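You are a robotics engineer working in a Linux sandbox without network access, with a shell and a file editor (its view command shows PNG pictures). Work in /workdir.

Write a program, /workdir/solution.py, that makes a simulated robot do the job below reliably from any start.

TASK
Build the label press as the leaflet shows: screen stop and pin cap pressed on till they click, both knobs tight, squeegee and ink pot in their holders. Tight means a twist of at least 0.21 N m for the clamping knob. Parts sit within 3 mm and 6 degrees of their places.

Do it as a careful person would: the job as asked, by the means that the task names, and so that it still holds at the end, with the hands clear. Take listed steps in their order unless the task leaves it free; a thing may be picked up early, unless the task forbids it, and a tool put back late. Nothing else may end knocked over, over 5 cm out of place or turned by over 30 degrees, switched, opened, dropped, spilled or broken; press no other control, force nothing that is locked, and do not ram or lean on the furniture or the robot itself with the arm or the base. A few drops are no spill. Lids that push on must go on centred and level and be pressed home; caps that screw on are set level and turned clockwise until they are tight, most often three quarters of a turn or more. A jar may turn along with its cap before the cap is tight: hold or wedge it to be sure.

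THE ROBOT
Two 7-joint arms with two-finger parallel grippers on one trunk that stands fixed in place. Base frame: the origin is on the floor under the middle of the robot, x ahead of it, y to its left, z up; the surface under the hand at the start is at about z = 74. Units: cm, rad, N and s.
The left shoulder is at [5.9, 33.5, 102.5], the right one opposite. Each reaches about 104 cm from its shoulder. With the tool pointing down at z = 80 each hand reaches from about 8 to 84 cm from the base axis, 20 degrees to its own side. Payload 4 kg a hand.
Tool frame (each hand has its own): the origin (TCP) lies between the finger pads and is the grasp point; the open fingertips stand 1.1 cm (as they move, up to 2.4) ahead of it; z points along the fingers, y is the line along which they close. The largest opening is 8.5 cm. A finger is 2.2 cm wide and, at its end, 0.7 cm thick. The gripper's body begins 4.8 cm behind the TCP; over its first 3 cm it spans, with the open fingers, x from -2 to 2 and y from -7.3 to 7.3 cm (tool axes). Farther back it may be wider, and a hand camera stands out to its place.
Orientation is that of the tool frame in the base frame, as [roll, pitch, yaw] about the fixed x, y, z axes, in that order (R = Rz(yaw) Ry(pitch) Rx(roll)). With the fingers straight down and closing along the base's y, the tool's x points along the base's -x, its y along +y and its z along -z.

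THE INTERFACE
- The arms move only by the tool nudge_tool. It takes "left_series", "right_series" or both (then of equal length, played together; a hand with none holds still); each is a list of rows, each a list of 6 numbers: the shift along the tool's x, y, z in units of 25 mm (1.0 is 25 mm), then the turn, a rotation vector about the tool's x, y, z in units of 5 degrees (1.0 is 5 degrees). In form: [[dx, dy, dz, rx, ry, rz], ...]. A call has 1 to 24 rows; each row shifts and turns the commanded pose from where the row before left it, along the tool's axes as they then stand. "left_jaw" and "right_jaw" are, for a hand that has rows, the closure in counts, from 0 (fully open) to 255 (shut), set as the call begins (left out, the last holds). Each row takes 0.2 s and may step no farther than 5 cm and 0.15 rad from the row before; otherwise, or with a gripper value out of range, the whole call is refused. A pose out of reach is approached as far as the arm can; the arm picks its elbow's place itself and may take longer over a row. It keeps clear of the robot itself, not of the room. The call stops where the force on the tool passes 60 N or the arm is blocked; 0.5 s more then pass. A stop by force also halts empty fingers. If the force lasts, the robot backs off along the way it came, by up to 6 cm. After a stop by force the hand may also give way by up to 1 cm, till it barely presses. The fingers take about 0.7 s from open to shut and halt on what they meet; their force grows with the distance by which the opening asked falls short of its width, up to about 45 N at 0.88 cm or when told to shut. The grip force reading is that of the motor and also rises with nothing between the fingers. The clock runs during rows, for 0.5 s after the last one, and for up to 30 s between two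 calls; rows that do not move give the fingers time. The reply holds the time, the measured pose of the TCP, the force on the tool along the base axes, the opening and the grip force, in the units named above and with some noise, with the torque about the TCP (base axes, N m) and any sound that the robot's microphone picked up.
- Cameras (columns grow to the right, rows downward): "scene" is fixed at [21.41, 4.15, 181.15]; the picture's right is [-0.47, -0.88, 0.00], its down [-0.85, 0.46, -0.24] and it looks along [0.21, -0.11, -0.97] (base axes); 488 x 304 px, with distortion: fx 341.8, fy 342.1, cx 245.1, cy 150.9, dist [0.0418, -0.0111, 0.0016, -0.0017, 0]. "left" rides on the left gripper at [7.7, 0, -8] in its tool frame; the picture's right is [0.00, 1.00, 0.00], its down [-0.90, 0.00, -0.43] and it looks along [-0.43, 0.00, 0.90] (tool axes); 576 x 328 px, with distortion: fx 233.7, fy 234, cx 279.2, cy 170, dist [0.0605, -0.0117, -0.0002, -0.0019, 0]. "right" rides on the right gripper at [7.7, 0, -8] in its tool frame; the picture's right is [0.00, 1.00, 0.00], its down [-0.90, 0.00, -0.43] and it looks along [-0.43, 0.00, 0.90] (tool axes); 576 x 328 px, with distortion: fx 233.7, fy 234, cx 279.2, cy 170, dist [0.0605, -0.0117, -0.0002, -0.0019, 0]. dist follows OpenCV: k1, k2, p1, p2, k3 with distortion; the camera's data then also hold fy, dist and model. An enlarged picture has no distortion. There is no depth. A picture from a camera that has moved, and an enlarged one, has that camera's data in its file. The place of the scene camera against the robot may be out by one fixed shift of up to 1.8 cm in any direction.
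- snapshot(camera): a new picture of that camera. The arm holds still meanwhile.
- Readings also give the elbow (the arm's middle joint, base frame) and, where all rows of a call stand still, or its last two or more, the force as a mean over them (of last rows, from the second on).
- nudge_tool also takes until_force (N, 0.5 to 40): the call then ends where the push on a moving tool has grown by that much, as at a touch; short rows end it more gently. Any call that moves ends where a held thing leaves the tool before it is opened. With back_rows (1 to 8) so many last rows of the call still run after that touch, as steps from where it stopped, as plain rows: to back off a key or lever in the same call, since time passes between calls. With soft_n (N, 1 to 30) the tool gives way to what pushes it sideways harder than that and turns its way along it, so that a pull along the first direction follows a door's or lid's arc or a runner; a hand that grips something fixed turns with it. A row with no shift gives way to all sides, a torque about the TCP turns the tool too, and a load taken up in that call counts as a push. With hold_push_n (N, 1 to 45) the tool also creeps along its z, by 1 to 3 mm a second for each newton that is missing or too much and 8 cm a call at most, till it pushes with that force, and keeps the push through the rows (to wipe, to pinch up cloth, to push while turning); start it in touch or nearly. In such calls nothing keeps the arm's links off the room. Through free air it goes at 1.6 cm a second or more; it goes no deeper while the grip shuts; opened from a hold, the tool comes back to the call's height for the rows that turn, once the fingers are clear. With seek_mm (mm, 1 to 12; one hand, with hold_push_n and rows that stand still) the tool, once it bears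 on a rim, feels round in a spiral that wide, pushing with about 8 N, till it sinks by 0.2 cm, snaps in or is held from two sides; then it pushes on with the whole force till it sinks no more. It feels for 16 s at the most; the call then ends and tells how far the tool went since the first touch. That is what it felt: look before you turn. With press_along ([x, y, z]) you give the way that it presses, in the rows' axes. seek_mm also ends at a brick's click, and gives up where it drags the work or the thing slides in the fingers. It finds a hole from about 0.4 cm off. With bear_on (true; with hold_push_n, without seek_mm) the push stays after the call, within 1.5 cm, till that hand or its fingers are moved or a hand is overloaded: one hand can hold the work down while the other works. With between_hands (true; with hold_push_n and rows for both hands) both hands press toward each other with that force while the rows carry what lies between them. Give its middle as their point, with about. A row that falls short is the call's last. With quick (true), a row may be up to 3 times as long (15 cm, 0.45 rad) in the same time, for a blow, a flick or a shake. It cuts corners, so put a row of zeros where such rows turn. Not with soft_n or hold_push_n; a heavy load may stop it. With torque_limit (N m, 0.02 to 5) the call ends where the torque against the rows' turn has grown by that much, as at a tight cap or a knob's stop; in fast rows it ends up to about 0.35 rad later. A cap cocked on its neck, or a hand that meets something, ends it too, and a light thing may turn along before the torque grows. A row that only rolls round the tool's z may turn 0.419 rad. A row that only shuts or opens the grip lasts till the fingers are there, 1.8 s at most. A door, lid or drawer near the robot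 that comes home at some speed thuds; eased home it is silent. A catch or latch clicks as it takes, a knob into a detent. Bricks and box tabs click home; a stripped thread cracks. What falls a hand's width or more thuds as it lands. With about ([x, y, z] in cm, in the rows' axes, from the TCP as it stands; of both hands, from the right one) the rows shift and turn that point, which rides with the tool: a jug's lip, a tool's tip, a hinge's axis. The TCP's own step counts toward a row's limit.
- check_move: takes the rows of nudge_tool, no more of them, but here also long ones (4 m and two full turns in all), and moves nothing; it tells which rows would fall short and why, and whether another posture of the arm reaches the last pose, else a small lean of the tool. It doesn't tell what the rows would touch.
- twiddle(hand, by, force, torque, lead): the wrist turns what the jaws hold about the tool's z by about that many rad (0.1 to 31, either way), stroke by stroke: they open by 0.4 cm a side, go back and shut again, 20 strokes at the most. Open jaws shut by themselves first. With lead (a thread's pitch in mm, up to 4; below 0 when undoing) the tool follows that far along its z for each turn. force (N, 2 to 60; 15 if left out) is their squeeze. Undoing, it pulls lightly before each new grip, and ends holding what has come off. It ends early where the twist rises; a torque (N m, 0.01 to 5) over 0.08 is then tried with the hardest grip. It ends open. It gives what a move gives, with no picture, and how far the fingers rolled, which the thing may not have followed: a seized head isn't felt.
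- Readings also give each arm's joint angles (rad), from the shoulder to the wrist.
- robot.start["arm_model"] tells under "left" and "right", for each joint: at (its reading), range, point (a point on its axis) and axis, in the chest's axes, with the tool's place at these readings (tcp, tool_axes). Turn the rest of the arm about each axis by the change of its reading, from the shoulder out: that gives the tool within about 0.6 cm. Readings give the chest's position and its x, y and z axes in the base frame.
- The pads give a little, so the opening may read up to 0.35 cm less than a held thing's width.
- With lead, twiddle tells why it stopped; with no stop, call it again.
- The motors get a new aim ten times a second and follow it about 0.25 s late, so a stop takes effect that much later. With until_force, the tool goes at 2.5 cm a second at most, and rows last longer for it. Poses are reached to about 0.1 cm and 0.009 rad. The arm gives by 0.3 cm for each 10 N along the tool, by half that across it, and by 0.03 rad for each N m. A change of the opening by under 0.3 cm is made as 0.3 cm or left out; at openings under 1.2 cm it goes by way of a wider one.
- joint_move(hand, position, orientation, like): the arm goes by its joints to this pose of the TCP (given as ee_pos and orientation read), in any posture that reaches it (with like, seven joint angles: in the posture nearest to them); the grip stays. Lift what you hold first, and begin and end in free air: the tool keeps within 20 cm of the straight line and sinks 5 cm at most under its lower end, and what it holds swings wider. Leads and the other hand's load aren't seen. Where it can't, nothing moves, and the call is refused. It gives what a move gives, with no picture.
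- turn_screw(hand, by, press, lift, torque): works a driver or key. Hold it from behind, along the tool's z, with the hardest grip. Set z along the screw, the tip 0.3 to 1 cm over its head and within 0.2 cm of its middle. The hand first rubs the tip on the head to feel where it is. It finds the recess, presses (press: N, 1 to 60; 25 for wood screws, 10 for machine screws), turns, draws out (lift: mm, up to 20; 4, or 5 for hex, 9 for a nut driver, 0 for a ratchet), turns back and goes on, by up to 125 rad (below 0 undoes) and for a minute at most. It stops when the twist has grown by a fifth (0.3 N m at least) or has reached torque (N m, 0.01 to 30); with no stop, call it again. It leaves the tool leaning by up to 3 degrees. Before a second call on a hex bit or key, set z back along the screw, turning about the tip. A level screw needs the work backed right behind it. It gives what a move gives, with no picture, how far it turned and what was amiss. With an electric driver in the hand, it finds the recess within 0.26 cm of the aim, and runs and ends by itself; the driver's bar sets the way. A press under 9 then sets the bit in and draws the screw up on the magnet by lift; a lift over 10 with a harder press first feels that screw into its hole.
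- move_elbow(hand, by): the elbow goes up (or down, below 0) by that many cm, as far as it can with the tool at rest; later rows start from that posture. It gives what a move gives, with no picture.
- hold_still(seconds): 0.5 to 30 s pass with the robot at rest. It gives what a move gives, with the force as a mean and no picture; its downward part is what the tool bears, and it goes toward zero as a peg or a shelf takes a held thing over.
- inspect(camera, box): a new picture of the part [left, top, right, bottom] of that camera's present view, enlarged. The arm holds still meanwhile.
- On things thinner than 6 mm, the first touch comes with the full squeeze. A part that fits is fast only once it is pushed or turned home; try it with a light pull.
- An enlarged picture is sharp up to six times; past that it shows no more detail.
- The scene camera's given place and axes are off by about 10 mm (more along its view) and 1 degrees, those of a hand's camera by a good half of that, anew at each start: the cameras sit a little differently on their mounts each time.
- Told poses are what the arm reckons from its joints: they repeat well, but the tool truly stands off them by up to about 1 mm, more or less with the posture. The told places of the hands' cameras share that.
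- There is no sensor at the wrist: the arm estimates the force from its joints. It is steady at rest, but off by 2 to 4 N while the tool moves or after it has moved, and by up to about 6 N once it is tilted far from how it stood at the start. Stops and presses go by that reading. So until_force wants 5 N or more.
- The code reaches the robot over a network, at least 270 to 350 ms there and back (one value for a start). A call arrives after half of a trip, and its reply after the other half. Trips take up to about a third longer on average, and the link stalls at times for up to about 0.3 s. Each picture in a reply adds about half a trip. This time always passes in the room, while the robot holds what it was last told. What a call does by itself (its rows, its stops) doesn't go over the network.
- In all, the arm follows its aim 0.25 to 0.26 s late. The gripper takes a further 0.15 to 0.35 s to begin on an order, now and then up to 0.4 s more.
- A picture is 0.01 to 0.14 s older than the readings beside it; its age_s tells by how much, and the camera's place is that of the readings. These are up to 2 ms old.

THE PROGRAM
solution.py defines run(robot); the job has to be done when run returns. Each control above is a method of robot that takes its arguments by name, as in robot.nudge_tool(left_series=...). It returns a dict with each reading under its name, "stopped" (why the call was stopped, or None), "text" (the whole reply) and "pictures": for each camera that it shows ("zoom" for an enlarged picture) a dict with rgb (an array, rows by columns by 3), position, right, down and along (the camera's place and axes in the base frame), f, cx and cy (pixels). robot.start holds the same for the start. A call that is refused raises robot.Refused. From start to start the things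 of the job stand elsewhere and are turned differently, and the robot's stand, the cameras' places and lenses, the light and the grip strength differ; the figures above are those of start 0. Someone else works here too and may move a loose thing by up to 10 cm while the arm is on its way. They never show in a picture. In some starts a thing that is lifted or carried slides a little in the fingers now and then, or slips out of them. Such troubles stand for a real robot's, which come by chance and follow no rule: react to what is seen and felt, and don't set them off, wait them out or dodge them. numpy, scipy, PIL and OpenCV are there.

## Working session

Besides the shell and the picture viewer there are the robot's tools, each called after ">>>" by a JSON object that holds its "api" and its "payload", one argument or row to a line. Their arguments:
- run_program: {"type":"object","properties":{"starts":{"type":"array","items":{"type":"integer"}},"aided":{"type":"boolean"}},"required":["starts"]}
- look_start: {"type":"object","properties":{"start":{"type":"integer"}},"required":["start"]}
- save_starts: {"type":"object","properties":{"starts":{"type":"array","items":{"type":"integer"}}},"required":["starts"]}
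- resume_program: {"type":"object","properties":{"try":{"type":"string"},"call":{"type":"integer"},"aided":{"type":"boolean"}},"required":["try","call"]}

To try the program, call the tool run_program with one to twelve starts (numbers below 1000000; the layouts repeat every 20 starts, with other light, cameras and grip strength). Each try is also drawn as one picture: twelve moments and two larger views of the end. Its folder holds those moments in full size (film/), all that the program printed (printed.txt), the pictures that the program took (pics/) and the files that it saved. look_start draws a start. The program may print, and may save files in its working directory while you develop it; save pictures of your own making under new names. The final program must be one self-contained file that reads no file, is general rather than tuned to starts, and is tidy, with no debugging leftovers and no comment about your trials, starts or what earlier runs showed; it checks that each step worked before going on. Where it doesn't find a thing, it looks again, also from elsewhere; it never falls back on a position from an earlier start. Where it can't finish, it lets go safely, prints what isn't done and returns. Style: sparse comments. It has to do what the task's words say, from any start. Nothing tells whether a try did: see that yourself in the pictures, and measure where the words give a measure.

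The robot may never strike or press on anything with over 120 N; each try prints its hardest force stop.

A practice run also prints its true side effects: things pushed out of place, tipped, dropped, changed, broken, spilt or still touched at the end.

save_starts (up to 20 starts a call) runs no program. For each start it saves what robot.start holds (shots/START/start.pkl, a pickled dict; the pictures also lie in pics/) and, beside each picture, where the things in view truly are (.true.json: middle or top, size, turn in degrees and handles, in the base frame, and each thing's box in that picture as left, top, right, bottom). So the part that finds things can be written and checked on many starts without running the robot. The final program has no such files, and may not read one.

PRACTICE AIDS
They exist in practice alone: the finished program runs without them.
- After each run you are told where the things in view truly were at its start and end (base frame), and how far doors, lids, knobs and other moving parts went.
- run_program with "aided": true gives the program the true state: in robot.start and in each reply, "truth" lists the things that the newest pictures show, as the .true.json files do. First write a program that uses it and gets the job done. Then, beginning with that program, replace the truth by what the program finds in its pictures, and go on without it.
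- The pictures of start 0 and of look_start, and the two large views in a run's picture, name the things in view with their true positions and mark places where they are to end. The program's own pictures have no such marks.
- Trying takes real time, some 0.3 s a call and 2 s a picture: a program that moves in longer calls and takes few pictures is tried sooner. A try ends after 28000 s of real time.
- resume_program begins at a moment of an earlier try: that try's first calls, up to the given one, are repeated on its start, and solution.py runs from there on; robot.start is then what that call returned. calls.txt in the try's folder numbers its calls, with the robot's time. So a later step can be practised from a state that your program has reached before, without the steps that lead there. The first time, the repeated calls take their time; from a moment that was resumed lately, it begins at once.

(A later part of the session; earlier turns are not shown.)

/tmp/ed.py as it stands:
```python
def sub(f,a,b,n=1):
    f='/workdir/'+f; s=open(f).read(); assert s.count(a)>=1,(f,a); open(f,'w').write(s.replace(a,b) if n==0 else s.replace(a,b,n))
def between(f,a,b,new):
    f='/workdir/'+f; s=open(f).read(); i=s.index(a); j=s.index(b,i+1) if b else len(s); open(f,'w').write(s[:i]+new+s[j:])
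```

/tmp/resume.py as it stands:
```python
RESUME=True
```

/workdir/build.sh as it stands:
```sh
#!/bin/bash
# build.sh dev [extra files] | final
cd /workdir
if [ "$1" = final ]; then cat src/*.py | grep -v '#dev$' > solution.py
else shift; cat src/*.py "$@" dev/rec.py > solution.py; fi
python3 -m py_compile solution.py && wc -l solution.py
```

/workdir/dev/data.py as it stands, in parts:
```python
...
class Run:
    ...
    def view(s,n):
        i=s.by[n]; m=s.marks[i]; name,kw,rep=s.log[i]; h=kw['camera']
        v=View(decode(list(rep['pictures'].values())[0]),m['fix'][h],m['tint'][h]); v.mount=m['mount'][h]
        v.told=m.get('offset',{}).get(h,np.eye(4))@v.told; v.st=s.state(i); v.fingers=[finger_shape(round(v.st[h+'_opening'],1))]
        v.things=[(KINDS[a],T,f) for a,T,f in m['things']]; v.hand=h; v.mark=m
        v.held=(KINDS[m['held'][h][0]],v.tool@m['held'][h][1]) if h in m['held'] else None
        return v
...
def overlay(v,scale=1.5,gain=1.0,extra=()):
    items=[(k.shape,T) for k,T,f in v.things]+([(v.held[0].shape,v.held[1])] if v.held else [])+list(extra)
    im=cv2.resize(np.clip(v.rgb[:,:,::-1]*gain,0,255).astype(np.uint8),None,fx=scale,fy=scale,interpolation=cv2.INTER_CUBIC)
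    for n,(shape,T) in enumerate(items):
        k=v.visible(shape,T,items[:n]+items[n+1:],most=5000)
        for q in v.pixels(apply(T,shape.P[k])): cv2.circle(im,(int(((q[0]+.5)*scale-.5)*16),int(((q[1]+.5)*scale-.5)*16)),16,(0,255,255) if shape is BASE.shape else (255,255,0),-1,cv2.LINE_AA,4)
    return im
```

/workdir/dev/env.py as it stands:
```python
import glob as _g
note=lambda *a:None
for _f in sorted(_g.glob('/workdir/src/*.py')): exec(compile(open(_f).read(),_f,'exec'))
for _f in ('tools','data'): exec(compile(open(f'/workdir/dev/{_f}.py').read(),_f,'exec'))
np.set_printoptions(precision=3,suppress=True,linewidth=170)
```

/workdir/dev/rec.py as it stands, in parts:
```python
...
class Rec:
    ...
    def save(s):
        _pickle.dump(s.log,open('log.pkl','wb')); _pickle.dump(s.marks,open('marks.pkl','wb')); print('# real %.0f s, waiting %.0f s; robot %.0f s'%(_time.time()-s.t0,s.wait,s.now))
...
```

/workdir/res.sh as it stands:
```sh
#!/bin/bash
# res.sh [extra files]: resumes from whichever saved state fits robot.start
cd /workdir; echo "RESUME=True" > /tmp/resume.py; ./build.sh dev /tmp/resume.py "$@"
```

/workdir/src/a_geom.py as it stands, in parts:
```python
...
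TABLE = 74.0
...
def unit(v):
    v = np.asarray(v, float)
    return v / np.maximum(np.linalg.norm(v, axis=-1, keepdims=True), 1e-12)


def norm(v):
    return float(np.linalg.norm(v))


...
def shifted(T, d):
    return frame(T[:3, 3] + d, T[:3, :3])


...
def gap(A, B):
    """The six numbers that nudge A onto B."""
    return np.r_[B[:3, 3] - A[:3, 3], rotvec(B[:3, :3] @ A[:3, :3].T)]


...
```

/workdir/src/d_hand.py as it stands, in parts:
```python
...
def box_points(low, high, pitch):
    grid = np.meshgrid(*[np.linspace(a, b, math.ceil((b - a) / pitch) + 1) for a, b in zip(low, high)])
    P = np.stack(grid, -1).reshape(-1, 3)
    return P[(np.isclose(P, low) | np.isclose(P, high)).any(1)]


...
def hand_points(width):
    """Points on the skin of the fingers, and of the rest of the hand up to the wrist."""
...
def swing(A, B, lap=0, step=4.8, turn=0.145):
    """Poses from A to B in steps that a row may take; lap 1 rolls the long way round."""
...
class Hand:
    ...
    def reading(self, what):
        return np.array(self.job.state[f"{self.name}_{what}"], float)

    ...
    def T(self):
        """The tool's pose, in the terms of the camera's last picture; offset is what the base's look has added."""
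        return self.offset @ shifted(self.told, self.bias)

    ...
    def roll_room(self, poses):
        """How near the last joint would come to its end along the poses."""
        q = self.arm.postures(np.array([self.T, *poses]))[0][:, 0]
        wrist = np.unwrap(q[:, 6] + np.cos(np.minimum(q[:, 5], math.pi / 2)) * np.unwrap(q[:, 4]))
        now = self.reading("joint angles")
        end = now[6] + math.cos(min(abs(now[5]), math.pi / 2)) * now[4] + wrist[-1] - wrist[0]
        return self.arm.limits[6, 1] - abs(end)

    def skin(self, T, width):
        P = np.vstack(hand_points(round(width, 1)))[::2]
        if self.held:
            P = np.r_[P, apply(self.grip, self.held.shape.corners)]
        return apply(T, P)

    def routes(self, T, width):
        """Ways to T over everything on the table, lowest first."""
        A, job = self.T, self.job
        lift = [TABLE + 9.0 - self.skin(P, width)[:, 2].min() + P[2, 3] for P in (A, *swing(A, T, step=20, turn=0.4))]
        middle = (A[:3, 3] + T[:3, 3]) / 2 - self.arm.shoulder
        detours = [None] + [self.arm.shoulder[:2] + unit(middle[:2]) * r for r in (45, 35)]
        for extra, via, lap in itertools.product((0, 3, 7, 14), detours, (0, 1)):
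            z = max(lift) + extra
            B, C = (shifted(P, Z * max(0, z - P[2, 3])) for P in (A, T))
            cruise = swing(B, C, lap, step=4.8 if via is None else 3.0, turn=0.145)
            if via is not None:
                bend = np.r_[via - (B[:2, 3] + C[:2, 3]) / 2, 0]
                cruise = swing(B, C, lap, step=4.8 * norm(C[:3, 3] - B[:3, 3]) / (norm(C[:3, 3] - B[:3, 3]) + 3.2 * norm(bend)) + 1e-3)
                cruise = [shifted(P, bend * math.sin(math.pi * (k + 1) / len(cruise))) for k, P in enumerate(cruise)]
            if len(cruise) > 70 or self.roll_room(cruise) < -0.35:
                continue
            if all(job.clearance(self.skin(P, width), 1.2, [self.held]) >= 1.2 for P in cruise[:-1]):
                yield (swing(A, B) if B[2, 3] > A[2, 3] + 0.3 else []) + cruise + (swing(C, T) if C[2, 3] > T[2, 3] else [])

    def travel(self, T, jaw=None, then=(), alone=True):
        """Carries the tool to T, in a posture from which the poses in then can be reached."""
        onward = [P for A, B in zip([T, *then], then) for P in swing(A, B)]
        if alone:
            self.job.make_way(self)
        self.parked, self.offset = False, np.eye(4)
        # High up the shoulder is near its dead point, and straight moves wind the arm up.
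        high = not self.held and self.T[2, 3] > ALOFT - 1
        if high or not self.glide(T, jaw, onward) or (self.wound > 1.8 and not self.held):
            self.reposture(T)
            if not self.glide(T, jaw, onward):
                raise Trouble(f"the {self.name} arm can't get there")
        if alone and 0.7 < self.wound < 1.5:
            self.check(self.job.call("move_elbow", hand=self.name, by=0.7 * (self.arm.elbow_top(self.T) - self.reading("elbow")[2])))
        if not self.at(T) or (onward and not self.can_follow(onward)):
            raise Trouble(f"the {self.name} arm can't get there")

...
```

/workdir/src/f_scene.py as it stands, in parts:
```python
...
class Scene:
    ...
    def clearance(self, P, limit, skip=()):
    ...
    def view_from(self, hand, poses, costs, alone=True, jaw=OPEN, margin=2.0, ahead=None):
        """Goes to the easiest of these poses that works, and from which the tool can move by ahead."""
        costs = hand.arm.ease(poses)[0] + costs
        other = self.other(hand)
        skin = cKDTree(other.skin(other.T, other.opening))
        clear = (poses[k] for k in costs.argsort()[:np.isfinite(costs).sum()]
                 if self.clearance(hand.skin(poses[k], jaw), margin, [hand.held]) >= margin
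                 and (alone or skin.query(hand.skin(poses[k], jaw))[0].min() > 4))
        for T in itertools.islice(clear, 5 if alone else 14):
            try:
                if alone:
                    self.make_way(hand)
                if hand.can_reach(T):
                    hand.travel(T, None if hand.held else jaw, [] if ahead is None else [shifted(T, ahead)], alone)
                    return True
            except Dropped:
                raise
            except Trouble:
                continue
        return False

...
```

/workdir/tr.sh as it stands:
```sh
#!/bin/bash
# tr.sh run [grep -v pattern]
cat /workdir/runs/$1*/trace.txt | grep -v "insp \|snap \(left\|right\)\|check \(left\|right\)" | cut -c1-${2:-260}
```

```bash
cd /workdir && ./tr.sh 014 330 | tail -42; cat > /tmp/v.py <<'E'
exec(open('dev/env.py').read())
R=Run(sys.argv[1]); ns=[int(a) for a in sys.argv[4:]]
if not ns or ns[0]<0: ns=sorted(R.by)[ns[0]:]
save('a.png',[overlay(R.view(n),float(sys.argv[3]),1.2) for n in ns],int(sys.argv[2]),1,[str(n) for n in ns])
E
python3 /tmp/v.py 014_start45 2 1.2 -6
```

```text
regard hinge pin (([ 0.03, 0.01, -0.03, -0. , 0.01, -0. ]), 0.54, 0.72) (([ 0.03, 0.01, -0.04, -0. , 0.01, -0. ]), 0.53, 0.71)
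line up [-0.019 -1.211 0.041 0.008 -0.001 -0.002]
 # 382 497.2 nudge l2 [46.13, -7.68, 81.92] F[1.5, 0.5, -2.1] w2.23 
register [ 0.002 0.004 0.001 -0.001 -0. -0. ] 0.64 331 [0.024 0.013 0.033 0.003 0.002 0.001 0.012]
register [0. 0. 0. 0. 0. 0.] 0.0 0 [0.302 0.289 0.184 0.006 0.006 0.01 0.03 ]
regard hinge pin (([ 0.01, -0. , -0.02, -0. , 0. , 0. ]), 0.56, 0.74) (([ 0.01, -0.01, -0.03, -0. , 0. , 0. ]), 0.55, 0.74)
line up [ 0.03 0.002 0.017 0. -0. -0.004]
 # 387 500.7 nudge l1 [46.11, -7.65, 81.91] F[1.5, 0.6, -2.1] w2.23 
 # 388 504.5 nudge l15 [45.91, -11.37, 81.85] F[0.8, 0.7, -1.7] w2.23 {'until_force': 12} 
short 10.65
 # 390 510.1 nudge l22 [45.53, -18.45, 81.78] F[0.7, 0.4, -2.7] w2.23 {'until_force': 12} 
short 3.56
 # 392 515.2 nudge l15 [45.28, -22.01, 81.91] F[1.8, 0.9, -3.7] w2.23 {'until_force': 12} 
short -0.0
 # 397 520.4 nudge r24 [38.87, -25.31, 91.96] F[-0.9, -0.6, 3.0] w8.53 stops so far: 1 | stopped in row 15 (right hand): the arm was blocked (hand on the other arm); the commanded pose is now the measured one
PRINT Traceback (most recent call last):
  File "solution.py", line 2064, in run
    try: _run(r)
         ~~~~^^^
  File "solution.py", line 1967, in run
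    job.build()
    ~~~~~~~~~^^
  File "solution.py", line 1962, in build
    {STOP: self.fit_stop, PIN: self.fit_pin, CAP: self.fit_cap, KNOB: self.fit_knob}.get(seat.kind, self.fit_plain)(seat)
    ~~~~~~~~~~~~~~~~~~~~~~~~~~~~~~~~~~~~~~~~~~~~~~~~~~~~~~~~~~~~~~~~~~~~~~~~~~~~~~~~~~~~~~~~~~~~~~~~~~~~~~~~~~~~~~~^^^^^^
  File "solution.py", line 1920, in fit_pin
    self.park(helper)
    ~~~~~~~~~^^^^^^^^
  File "solution.py", line 1395, in park
    hand.travel(frame([34, hand.side * 60, 106], rot(Z * rad(180 + hand.side * 40)) @ DOWN), alone=False)
    ~~~~~~~~~~~^^^^^^^^^^^^^^^^^^^^^^^^^^^^^^^^^^^^^^^^^^^^^^^^^^^^^^^^^^^^^^^^^^^^^^^^^^^^^^^^^^^^^^^^^^
  File "solution.py", line 1142, in travel
    if high or not self.glide(T, jaw, onward) or (self.wound > 1.8 and not self.held):
                   ~~~~~~~~~~^^^^^^^^^^^^^^^^
  File "solution.py", line 1158, in glide
    self.check(self.play(rows_through([self.T, *route]), jaw))
    ~~~~~~~~~~^^^^^^^^^^^^^^^^^^^^^^^^^^^^^^^^^^^^^^^^^^^^^^^^
  File "solution.py", line 1187, in check
    raise Trouble(f"the {self.name} arm was stopped: {reply['stopped']}")
<run_path>.Trouble: the right arm was stopped: stopped in row 15 (right hand): the arm was blocked (hand on the other arm); the commanded pose is now the measured one

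PRINT # real 103 s, waiting 101 s; robot 520 s
```

View /workdir/view/a.png

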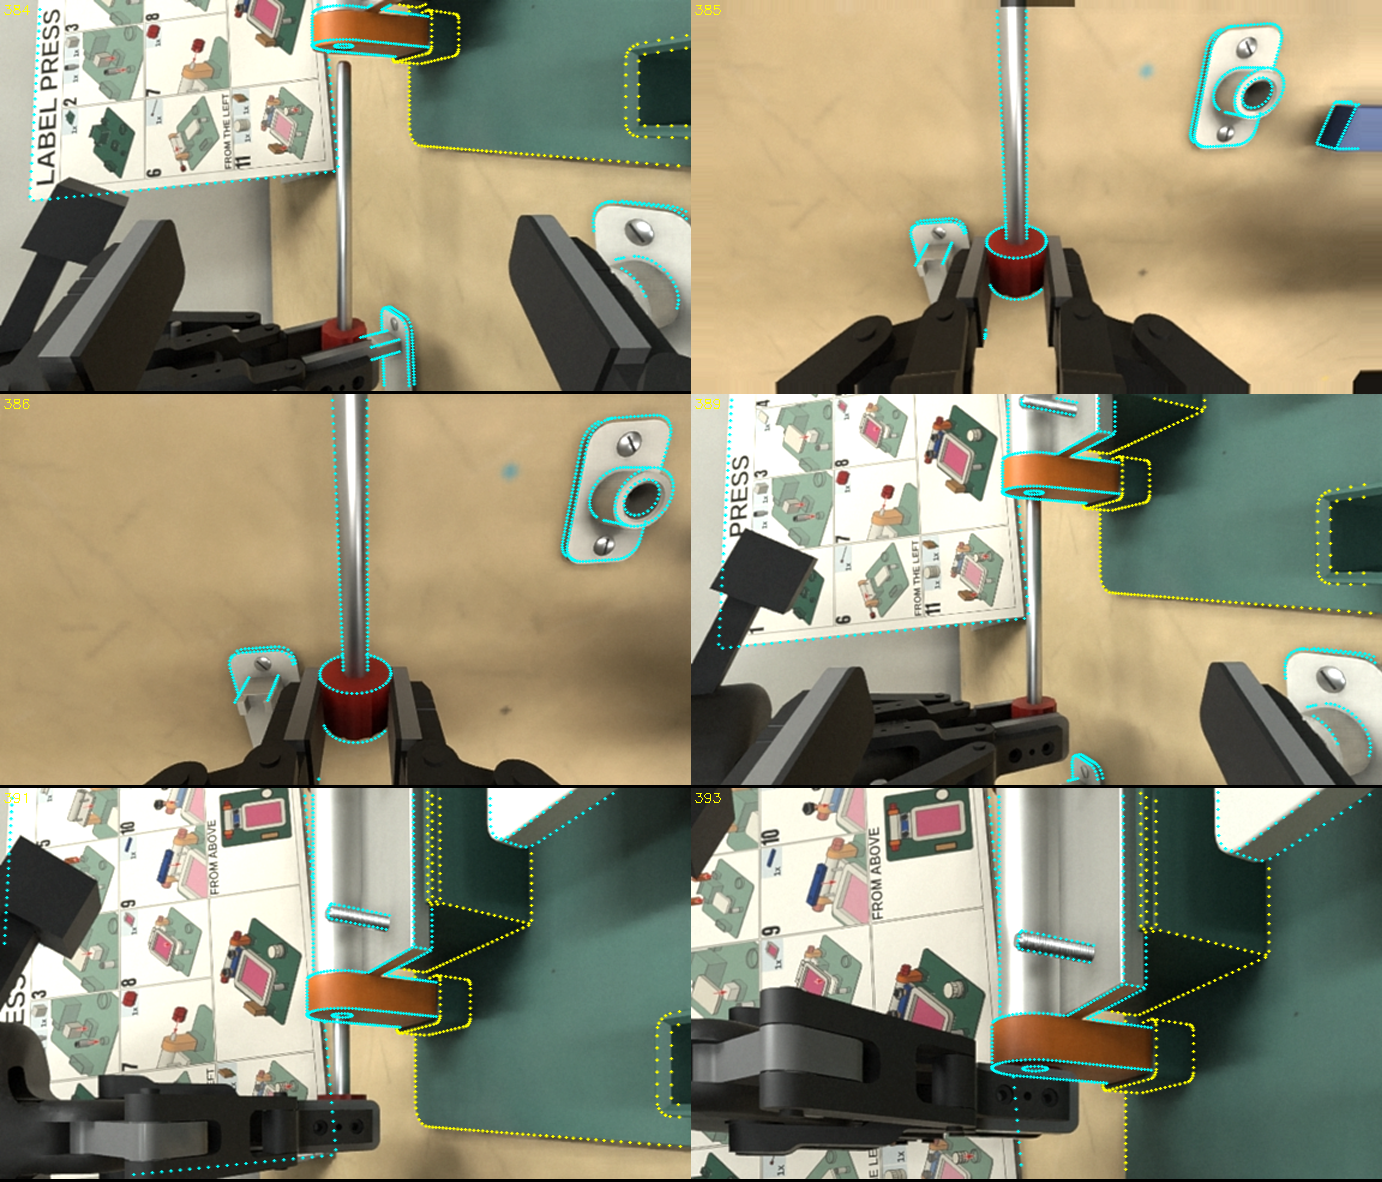

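```bash
cd /workdir && python3 - <<'E'
exec(open('/tmp/ed.py').read())
between('src/d_hand.py','    def routes','    def travel','''    def hull(self):
        """A tree of points on the whole arm as it stands."""
        joints = self.arm.shoulder, self.reading("elbow"), self.T[:3, 3] - self.T[:3, 2] * self.arm.tool
        ball = unit(box_points((-1, -1, -1), (1, 1, 1), 0.7)) * 5.2
        links = [P + ball for A, B in zip(joints, joints[1:]) for P in np.linspace(A, B, 14)]
        return cKDTree(np.vstack([self.skin(self.T, self.opening, 1), *links]))

    def routes(self, T, width):
        """Ways to T over everything on the table and round the other arm, simplest first."""
        A, job = self.T, self.job
        other = job.other(self).hull()

        def apart(P):
            return other.query(self.skin(P, width), distance_upper_bound=6)[0].min()

        least = min(4.5, apart(A) - 0.7, apart(T) - 0.7)
        lift = max(TABLE + 9.0 - self.skin(P, width)[:, 2].min() + P[2, 3] for P in (A, *swing(A, T, step=20, turn=0.4)))
        middle = (A[:3, 3] + T[:3, 3]) / 2 - self.arm.shoulder
        detours = [None] + [self.arm.shoulder[:2] + unit(middle[:2]) * r for r in (45, 35)]
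        asides = (0,) if job.other(self).parked else (0, 12, 22)
        for extra, aside, via, lap in itertools.product((0, 3, 7, 14), asides, detours, (0, 1)):
            B, C = (shifted(P, Z * max(0, lift + extra - P[2, 3])) for P in (A, T))
            near = [norm(P[:3, 3] - job.other(self).T[:3, 3]) < 45 for P in (A, T)]
            E, F = (shifted(P, Y * self.side * aside * k) for P, k in zip((B, C), near))
            bend = np.zeros(3) if via is None else np.r_[via - (E[:2, 3] + F[:2, 3]) / 2, 0]
            span = norm(F[:3, 3] - E[:3, 3]) + 1e-3
            cruise = swing(E, F, lap, step=4.8 * span / (span + 3.2 * norm(bend)))
            cruise = [shifted(P, bend * math.sin(math.pi * (k + 1) / len(cruise))) for k, P in enumerate(cruise)]
            if len(cruise) > 70 or self.roll_room(cruise) < -0.35:
                continue
            up, out, back, down = (swing(P, Q) if norm(gap(P, Q)) > 0.05 else [] for P, Q in ((A, B), (B, E), (F, C), (C, T)))
            route = up + out + cruise + back + down
            if (all(job.clearance(self.skin(P, width), 1.2, [self.held]) >= 1.2 for P in (out + cruise + back)[:-1])
                    and all(apart(P) >= least for P in route)):
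                yield route

''')
sub('src/d_hand.py','''    def skin(self, T, width):
        P = np.vstack(hand_points(round(width, 1)))[::2]''','''    def skin(self, T, width, every=2):
        P = np.vstack(hand_points(round(width, 1)))[::every]''')
between('src/f_scene.py','        other = self.other(hand)\n        skin','        for T in itertools.islice','''        other, reach = self.other(hand).hull(), np.zeros(3) if ahead is None else 2 * ahead
        clear = (poses[k] for k in costs.argsort()[:np.isfinite(costs).sum()]
                 if self.clearance(hand.skin(poses[k], jaw), margin, [hand.held]) >= margin
                 and (alone or other.query(hand.skin(shifted(poses[k], reach), jaw), distance_upper_bound=6)[0].min() > 4))
''')
E
./res.sh; grep -n "^39[0-9]" runs/014_start45/calls.txt
```

```text
2082 solution.py
390:390 510.1 s nudge_tool
391:391 510.5 s inspect
392:392 515.2 s nudge_tool
393:393 515.6 s inspect
394:394 516.1 s check_move
395:395 516.4 s check_move
396:396 516.7 s check_move
397:397 520.4 s nudge_tool
```

>>> {"api": "resume_program", "payload": {
  "try": "012_start45",
  "call": 353
}}

```text
start 45: the program ran to its end; ended at 1046 s after 264 calls; force stops 0; side effects: none; picture: runs/015_start45/film.png
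truly, at the start (base frame, cm): press base middle [34.3, -28.9, 77.3], turned -94.0 degrees; platen post middle [24.4, 13.1, 76.0], turned -6.0 degrees; label platen middle [23.7, 3.6, 75.0], turned 139.0 degrees; hinge block middle [55.8, -31.8, 77.7], turned 119.0 degrees; hinge block middle [30.6, -46.7, 77.7], turned -44.0 degrees; press head middle [55.3, -55.3, 75.7], turned 105.0 degrees; hinge pin middle [51.4, -1.6, 76.4], turned 0.0 degrees; printing screen middle [32.8, -73.5, 74.7], turned -149.0 degrees; clamp bar middle [24.9, -10.8, 74.5], turned -3.0 degrees; squeegee middle [38.9, 8.4, 74.9], turned -120.0 degrees; white ink pot middle [45.4, 22.4, 76.0], turned -56.0 degrees; pin cap middle [46.4, -44.2, 75.0], turned 90.0 degrees; screen stop middle [32.1, -1.0, 74.9], turned 109.0 degrees; clamping knob middle [37.3, -46.3, 75.1], turned -89.0 degrees; clamping knob middle [56.9, -72.2, 75.1], turned -166.0 degrees; leaflet middle [73.6, -35.7, 87.3], turned -82.0 degrees
truly, at the end (base frame, cm): press base middle [34.3, -28.9, 77.3], turned -94.0 degrees; platen post middle [31.2, -28.7, 76.7], turned 177.0 degrees; label platen middle [31.2, -28.7, 78.7], turned 86.0 degrees; hinge block middle [44.5, -34.9, 78.4], turned 86.0 degrees; hinge block middle [45.2, -24.2, 78.4], turned 87.0 degrees; press head middle [42.8, -29.5, 80.9], turned -94.0 degrees; hinge pin middle [44.8, -29.2, 80.4], turned -4.0 degrees; printing screen middle [32.8, -28.8, 80.8], turned -94.0 degrees; clamp bar middle [41.4, -29.4, 81.0], turned 86.0 degrees; squeegee middle [29.9, -19.3, 77.9], turned 86.0 degrees; white ink pot middle [28.7, -37.4, 76.7], turned 70.0 degrees; pin cap middle [44.3, -36.9, 80.5], turned -4.0 degrees; screen stop middle [23.7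, -28.2, 77.5], turned 26.0 degrees; clamping knob middle [38.6, -35.1, 76.1], turned -42.0 degrees; clamping knob middle [41.6, -26.4, 82.7], turned -32.0 degrees
# real 986 s, waiting 974 s; robot 1045 s
```

```bash
cd /workdir && awk '/short -0.0/{f=1} f' runs/015_start45/trace.txt | grep -v "insp \|snap \(left\|right\)\|check \(left\|right\)\|^register\|^regard" | cut -c1-250 | head -120
```

```text
short -0.0
 # 395 516.3 nudge r4 [35.42, -15.3, 101.0] F[-2.6, 1.1, 1.5] w8.53 
 # 396 526.4 joint r0 [34.03, -59.98, 106.04] F[-1.6, 0.9, 0.5] w8.53 
 # 398 527.6 nudge r1 [33.83, -60.26, 105.91] F[0.5, 1.8, 2.5] w8.53 
 # 399 529.1 nudge l1 [45.23, -22.2, 81.7] F[2.2, 0.3, -1.9] w3.13 {'left_jaw': 163} 
 # 400 530.2 nudge l2 [45.2, -22.25, 83.67] F[1.9, -0.5, -2.6] w3.13 
 # 401 531.5 nudge l2 [45.2, -22.26, 88.54] F[1.2, 0.4, -1.5] w3.13 
 # 402 533.3 nudge l1 [45.19, -22.23, 88.64] F[0.8, 0.6, -1.2] w8.49 {'left_jaw': 0} 
examine hinge pin [ 0.074 0.033 -0.145 0. -0.01 -0.004] 0.8
CHECKPOINT 404
plan pin cap [ 0 46] [ 0 88] [inf 0.]
 # 406 539.5 nudge l18 [33.91, 60.08, 106.13] F[0.3, 0.2, -1.2] w8.49 
 # 407 544.4 joint r0 [46.63, -44.64, 100.99] F[-1.3, -0.9, 0.7] w8.53 
 # 409 546.5 nudge r5 [46.61, -44.8, 83.44] F[-1.2, -0.6, 2.5] w8.53 {'right_jaw': 0} 
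relook pin cap [-0.27 0.37 0. -0. -0. -0.02] 0.49 0.71
mouth 2.16 1.0 0.4
 # 412 548.8 nudge r3 [46.45, -44.43, 79.83] F[-1.2, 0.1, 2.9] w4.71 {'right_jaw': 114} 
 # 413 551.0 nudge r1 [46.44, -44.41, 76.42] F[-0.3, 0.9, 3.0] w4.71 {'until_force': 9} 
 # 414 552.6 nudge r1 [46.45, -44.41, 76.43] F[-0.2, 0.7, 3.9] w2.29 {'right_jaw': 255} 
 # 415 554.1 nudge r3 [46.5, -44.47, 78.47] F[-2.5, -0.6, 0.3] w2.29 
 # 416 555.5 nudge r3 [46.49, -44.44, 83.43] F[0.1, -1.5, 0.9] w2.29 
 # 419 557.9 nudge r3 [44.05, -40.56, 81.96] F[-1.4, -1.3, 2.4] w2.29 
 # 422 566.9 joint l0 [45.49, -17.58, 100.97] F[1.2, 0.6, -1.5] w8.49 
 # 424 569.5 nudge l5 [45.46, -17.53, 82.31] F[0.7, -0.3, -0.3] w0.0 {'left_jaw': 255} 
 # 426 573.1 nudge l11 [45.31, -19.69, 82.26] F[1.0, 1.0, -0.5] w0.0 {'until_force': 6} stopped in row 11 (left hand): TOUCH
line up [ 0.271 1.251 0.006 0.006 -0. 0.008]
 # 429 575.5 nudge r2 [44.25, -39.34, 81.99] F[-0.1, -1.6, 1.7] w2.29 
line up [ 0.025 0.02 0.056 0.001 -0. -0.003]
 # 432 577.6 nudge r1 [44.29, -39.36, 82.1] F[-0.2, -1.1, 0.2] w2.29 
 # 433 580.3 nudge r9 [44.38, -37.4, 81.97] F[-0.7, -1.4, 1.1] w2.29 {'until_force': 7} 
short 0.08
 # 434 585.9 nudge l24 [45.49, -19.68, 82.26] F[-3.1, 22.3, 4.8] w0.0 r24 [44.37, -37.2, 82.05] F[-3.2, -20.8, 0.7] w2.29 {'until_force': 28} heard: snap
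short -0.1
 # 435 587.3 nudge l3 [45.45, -19.65, 82.25] F[-0.4, 12.8, 1.5] w0.0 r3 [44.41, -37.22, 82.0] F[-2.1, -11.0, -1.2] w2.29 
 # 436 589.1 nudge l1 [45.31, -18.8, 82.24] F[0.8, -0.4, -1.0] w0.0 
 # 438 594.8 nudge l19 [34.25, 59.94, 105.99] F[0.7, 0.6, -1.6] w0.0 
 # 439 596.2 nudge r1 [44.48, -36.74, 82.04] F[-1.2, 0.2, 0.8] w3.16 {'right_jaw': 161} 
 # 440 597.4 nudge r2 [44.42, -36.76, 84.05] F[-0.5, 1.0, -1.5] w3.16 
 # 441 598.8 nudge r3 [44.38, -36.8, 89.05] F[0.7, -0.6, 1.0] w3.16 
 # 442 600.6 nudge r1 [44.4, -36.81, 89.06] F[0.6, -0.5, 1.2] w8.53 {'right_jaw': 0} 
examine pin cap [ 0.012 0.007 -0.001 -0.015 -0. -0.002] 0.44
CHECKPOINT 444
plan screen [0 6] [ 6 10] [ inf 0.02]
 # 446 606.2 nudge r17 [36.06, -78.53, 83.8] F[-0.8, 0.0, 1.5] w8.53 {'right_jaw': 0} 
relook screen [-0.26 -0.07 0.04 -0. 0. 0. ] 0.44 0.7
 # 449 609.0 nudge r3 [35.78, -78.38, 79.18] F[1.3, 0.0, 1.6] w4.03 {'right_jaw': 135} 
 # 450 610.7 nudge r1 [35.85, -78.41, 76.93] F[0.1, -0.6, 2.0] w4.03 {'until_force': 9} 
 # 451 612.4 nudge r1 [35.83, -78.4, 76.9] F[0.4, -0.4, 3.2] w1.61 {'right_jaw': 255} 
 # 452 613.6 nudge r2 [35.83, -78.39, 78.9] F[-1.8, -0.9, -2.5] w1.61 
 # 453 614.8 nudge r2 [35.7, -78.41, 83.84] F[-0.2, 1.2, -2.1] w1.61 
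 # 456 619.0 nudge r12 [38.47, -28.99, 87.51] F[-0.3, -0.9, -1.1] w1.61 
 # 457 620.4 move_ r0 [38.49, -28.98, 87.53] F[0.0, 0.6, -2.2] w1.61 {'by': 1.24} 
line up [-0.158 -0.12 -1.274 -0.003 0.007 -0.008]
 # 461 623.2 nudge r2 [38.36, -29.21, 86.26] F[-1.7, 2.0, -0.9] w1.61 
line up [-0.016 0.037 -0.122 -0.006 0.001 -0.001]
 # 464 625.3 nudge r1 [38.33, -29.13, 86.15] F[-1.1, 0.5, -0.5] w1.61 
 # 465 627.4 nudge r14 [38.4, -29.19, 85.38] F[-0.2, -0.5, 1.8] w1.61 {'until_force': 9} stopped in row 6 (right hand): TOUCH
short 2.54
 # 466 632.7 nudge r3 [38.65, -29.08, 82.9] F[-2.2, 0.7, 2.8] w1.61 {'hold_push_n': 12, 'press_along': [0.01, -0.01, 1.0], 'seek_mm': 3} the right tool went since the first touch: [0.24, 0.08, -2.45] | stopped in row 3 (right hand): it sank and bears
short 0.19
 # 467 634.0 nudge r1 [38.67, -29.1, 82.91] F[-1.1, 1.2, 1.4] w2.45 {'right_jaw': 181} 
 # 468 635.5 nudge r3 [38.7, -29.04, 84.9] F[-0.2, 0.7, -0.5] w2.45 
 # 469 636.7 nudge r2 [38.67, -28.97, 89.89] F[-0.8, 0.8, 0.9] w2.45 
 # 470 638.5 nudge r1 [38.66, -28.94, 89.91] F[-1.4, 1.0, 1.6] w8.53 {'right_jaw': 0} 
examine screen [ 0.015 0.046 -0.01 -0.009 -0.001 -0.013] 0.68
CHECKPOINT 472
plan clamp bar [8 8] [0 2] [ inf 0.72]
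 # 474 643.2 nudge r12 [24.74, -10.96, 83.67] F[0.3, -0.9, 1.2] w8.53 {'right_jaw': 0} 
relook clamp bar [0.07 0.19 0. 0. 0. 0.01] 0.6 0.81
 # 477 645.4 nudge r3 [24.95, -10.81, 78.96] F[-0.7, 0.5, 2.6] w4.65 {'right_jaw': 117} 
 # 478 647.0 nudge r1 [24.97, -10.82, 76.74] F[-0.5, 0.2, 3.3] w4.65 {'until_force': 9} 
 # 479 649.2 nudge r1 [24.97, -10.8, 76.77] F[-0.5, 0.4, 3.3] w2.2 {'right_jaw': 255} 
 # 480 650.7 nudge r3 [24.98, -10.74, 78.76] F[-0.7, 0.9, 0.2] w2.2 
 # 481 652.0 nudge r2 [25.03, -10.7, 83.78] F[-1.8, -0.3, 0.2] w2.2 
 # 484 656.4 nudge r12 [41.27, -29.2, 87.45] F[-1.8, 1.8, 1.9] w2.2 
line up [-0.273 -0.038 -1.525 -0.001 -0.002 0. ]
 # 488 659.0 nudge r2 [40.93, -29.24, 85.92] F[-0.5, 1.0, 2.8] w2.2 
line up [ 0.116 0.031 -0.097 -0.002 -0.006 0.004]
 # 491 661.2 nudge r1 [40.99, -29.17, 85.82] F[-0.5, 0.4, -0.2] w2.2 
 # 492 663.1 nudge r11 [41.01, -29.18, 85.38] F[-1.2, -0.4, 3.6] w2.2 {'until_force': 9} stopped in row 5 (right hand): TOUCH
short 2.46
 # 493 668.4 nudge r3 [41.31, -29.32, 83.26] F[0.7, 1.5, 2.9] w2.2 {'hold_push_n': 12, 'press_along': [-0.01, -0.01, 1.0], 'seek_mm': 3} the right tool went since the first touch: [0.26, -0.15, -2.1] | stopped in row 3 (right hand): it sank and bears
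short 0.34
 # 494 670.0 nudge r1 [41.32, -29.31, 83.27] F[0.0, 1.8, 1.0] w3.07 {'right_jaw': 163} 
 # 495 671.4 nudge r3 [41.31, -29.34, 85.26] F[0.0, -0.2, -1.1] w3.07 
 # 496 672.7 nudge r2 [41.26, -29.36, 90.26] F[0.2, 0.2, 2.3] w3.07 
 # 497 674.5 nudge r1 [41.27, -29.37, 90.23] F[-0.3, 0.1, 2.2] w8.53 {'right_jaw': 0} 
examine clamp bar [-0.007 0.177 0.001 -0.004 0.003 0.008] 0.65
CHECKPOINT 499
plan knob [ 0 48] [54 54] [inf 0.]
 # 501 681.5 nudge r22 [57.02, -72.06, 84.35] F[-0.8, 0.3, 2.8] w8.53 {'right_jaw': 0} 
relook knob [-0.17 0.14 0. 0. 0. -0. ] 0.57 0.77
 # 504 683.7 nudge r3 [56.9, -72.17, 80.16] F[0.4, 0.1, 0.9] w5.24 {'right_jaw': 99} 
 # 505 685.6 nudge r1 [56.86, -72.14, 77.34] F[0.5, -0.8, 3.5] w5.24 {'until_force': 9} 
 # 506 687.4 nudge r1 [56.87, -72.15, 77.39] F[0.6, -0.9, 3.5] w2.88 {'right_jaw': 255} 
 # 507 688.8 nudge r3 [56.85, -72.14, 79.38] F[-1.1, -0.4, 0.8] w2.88 
 # 508 690.1 nudge r2 [56.8, -72.13, 84.29] F[-0.8, 1.2, 0.9] w2.88 
 # 511 696.1 nudge r21 [41.39, -26.33, 88.01] F[-1.4, 0.2, 1.3] w2.88 
line up [ 0.044 0.207 -1.166 0.005 0.004 0. ]
 # 515 698.8 nudge r2 [41.37, -26.19, 86.76] F[-0.8, 0.4, 1.4] w2.88 
line up [0.138 0.04 0.09 0.009 0.004 0. ]
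 # 518 700.9 nudge r1 [41.54, -26.26, 86.8] F[-1.5, 1.2, 0.1] w2.88 
 # 519 703.3 nudge r8 [41.54, -26.28, 85.47] F[-0.2, -0.9, 3.1] w2.88 {'until_force': 6} stopped in row 8 (right hand): TOUCH
short 0.42
 # 520 766.0 twidd r0 [41.58, -26.22, 85.21] F[0.6, -1.0, 2.1] w4.19 {'by': 15, 'torque': 0.35, 'lead': 1.0} fingers rolled: 14.992 | strokes: 6
short 0.16
 # 521 829.6 twidd r0 [41.53, -26.24, 85.15] F[-1.1, -0.4, 1.3] w4.19 {'by': 15, 'torque': 0.35, 'lead': 1.0} fingers rolled: 14.992 | strokes: 6
short 0.1
 # 522 883.4 twidd r0 [41.63, -26.37, 85.08] F[-1.0, 0.8, 1.8] w4.25 {'by': 15, 'torque': 0.35, 'lead': 1.0} fingers rolled: 7.976 | strokes: 5 | stopped: the twist at the wrist rose to the torque asked for
short 0.03
 # 523 884.8 nudge r1 [41.63, -26.37, 85.08] F[-1.1, 0.8, 1.8] w3.72 {'right_jaw': 143} 
 # 524 886.1 nudge r2 [41.71, -26.42, 87.15] F[-0.3, 0.5, -0.4] w3.72 
 # 525 887.5 nudge r3 [41.73, -26.44, 92.18] F[-1.7, -0.4, -0.1] w3.72 
 # 526 889.3 nudge r1 [41.72, -26.46, 92.13] F[-2.0, -0.9, -0.2] w8.49 {'right_jaw': 0} 
examine knob [ 0.055 0.047 -0.056 -0.002 0.003 -0.007] 0.28
CHECKPOINT 528
plan knob [ 9 48] [39 54] [0.87 0.02]
 # 530 895.6 nudge r19 [37.33, -46.61, 84.33] F[-0.6, 0.5, 1.8] w8.49 {'right_jaw': 0} 
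relook knob [ 0.15 0.05 0. -0. 0. -0. ] 0.61 0.69
 # 533 898.0 nudge r3 [37.47, -46.37, 80.15] F[-0.1, 1.5, 2.5] w5.21 {'right_jaw': 99} 
```

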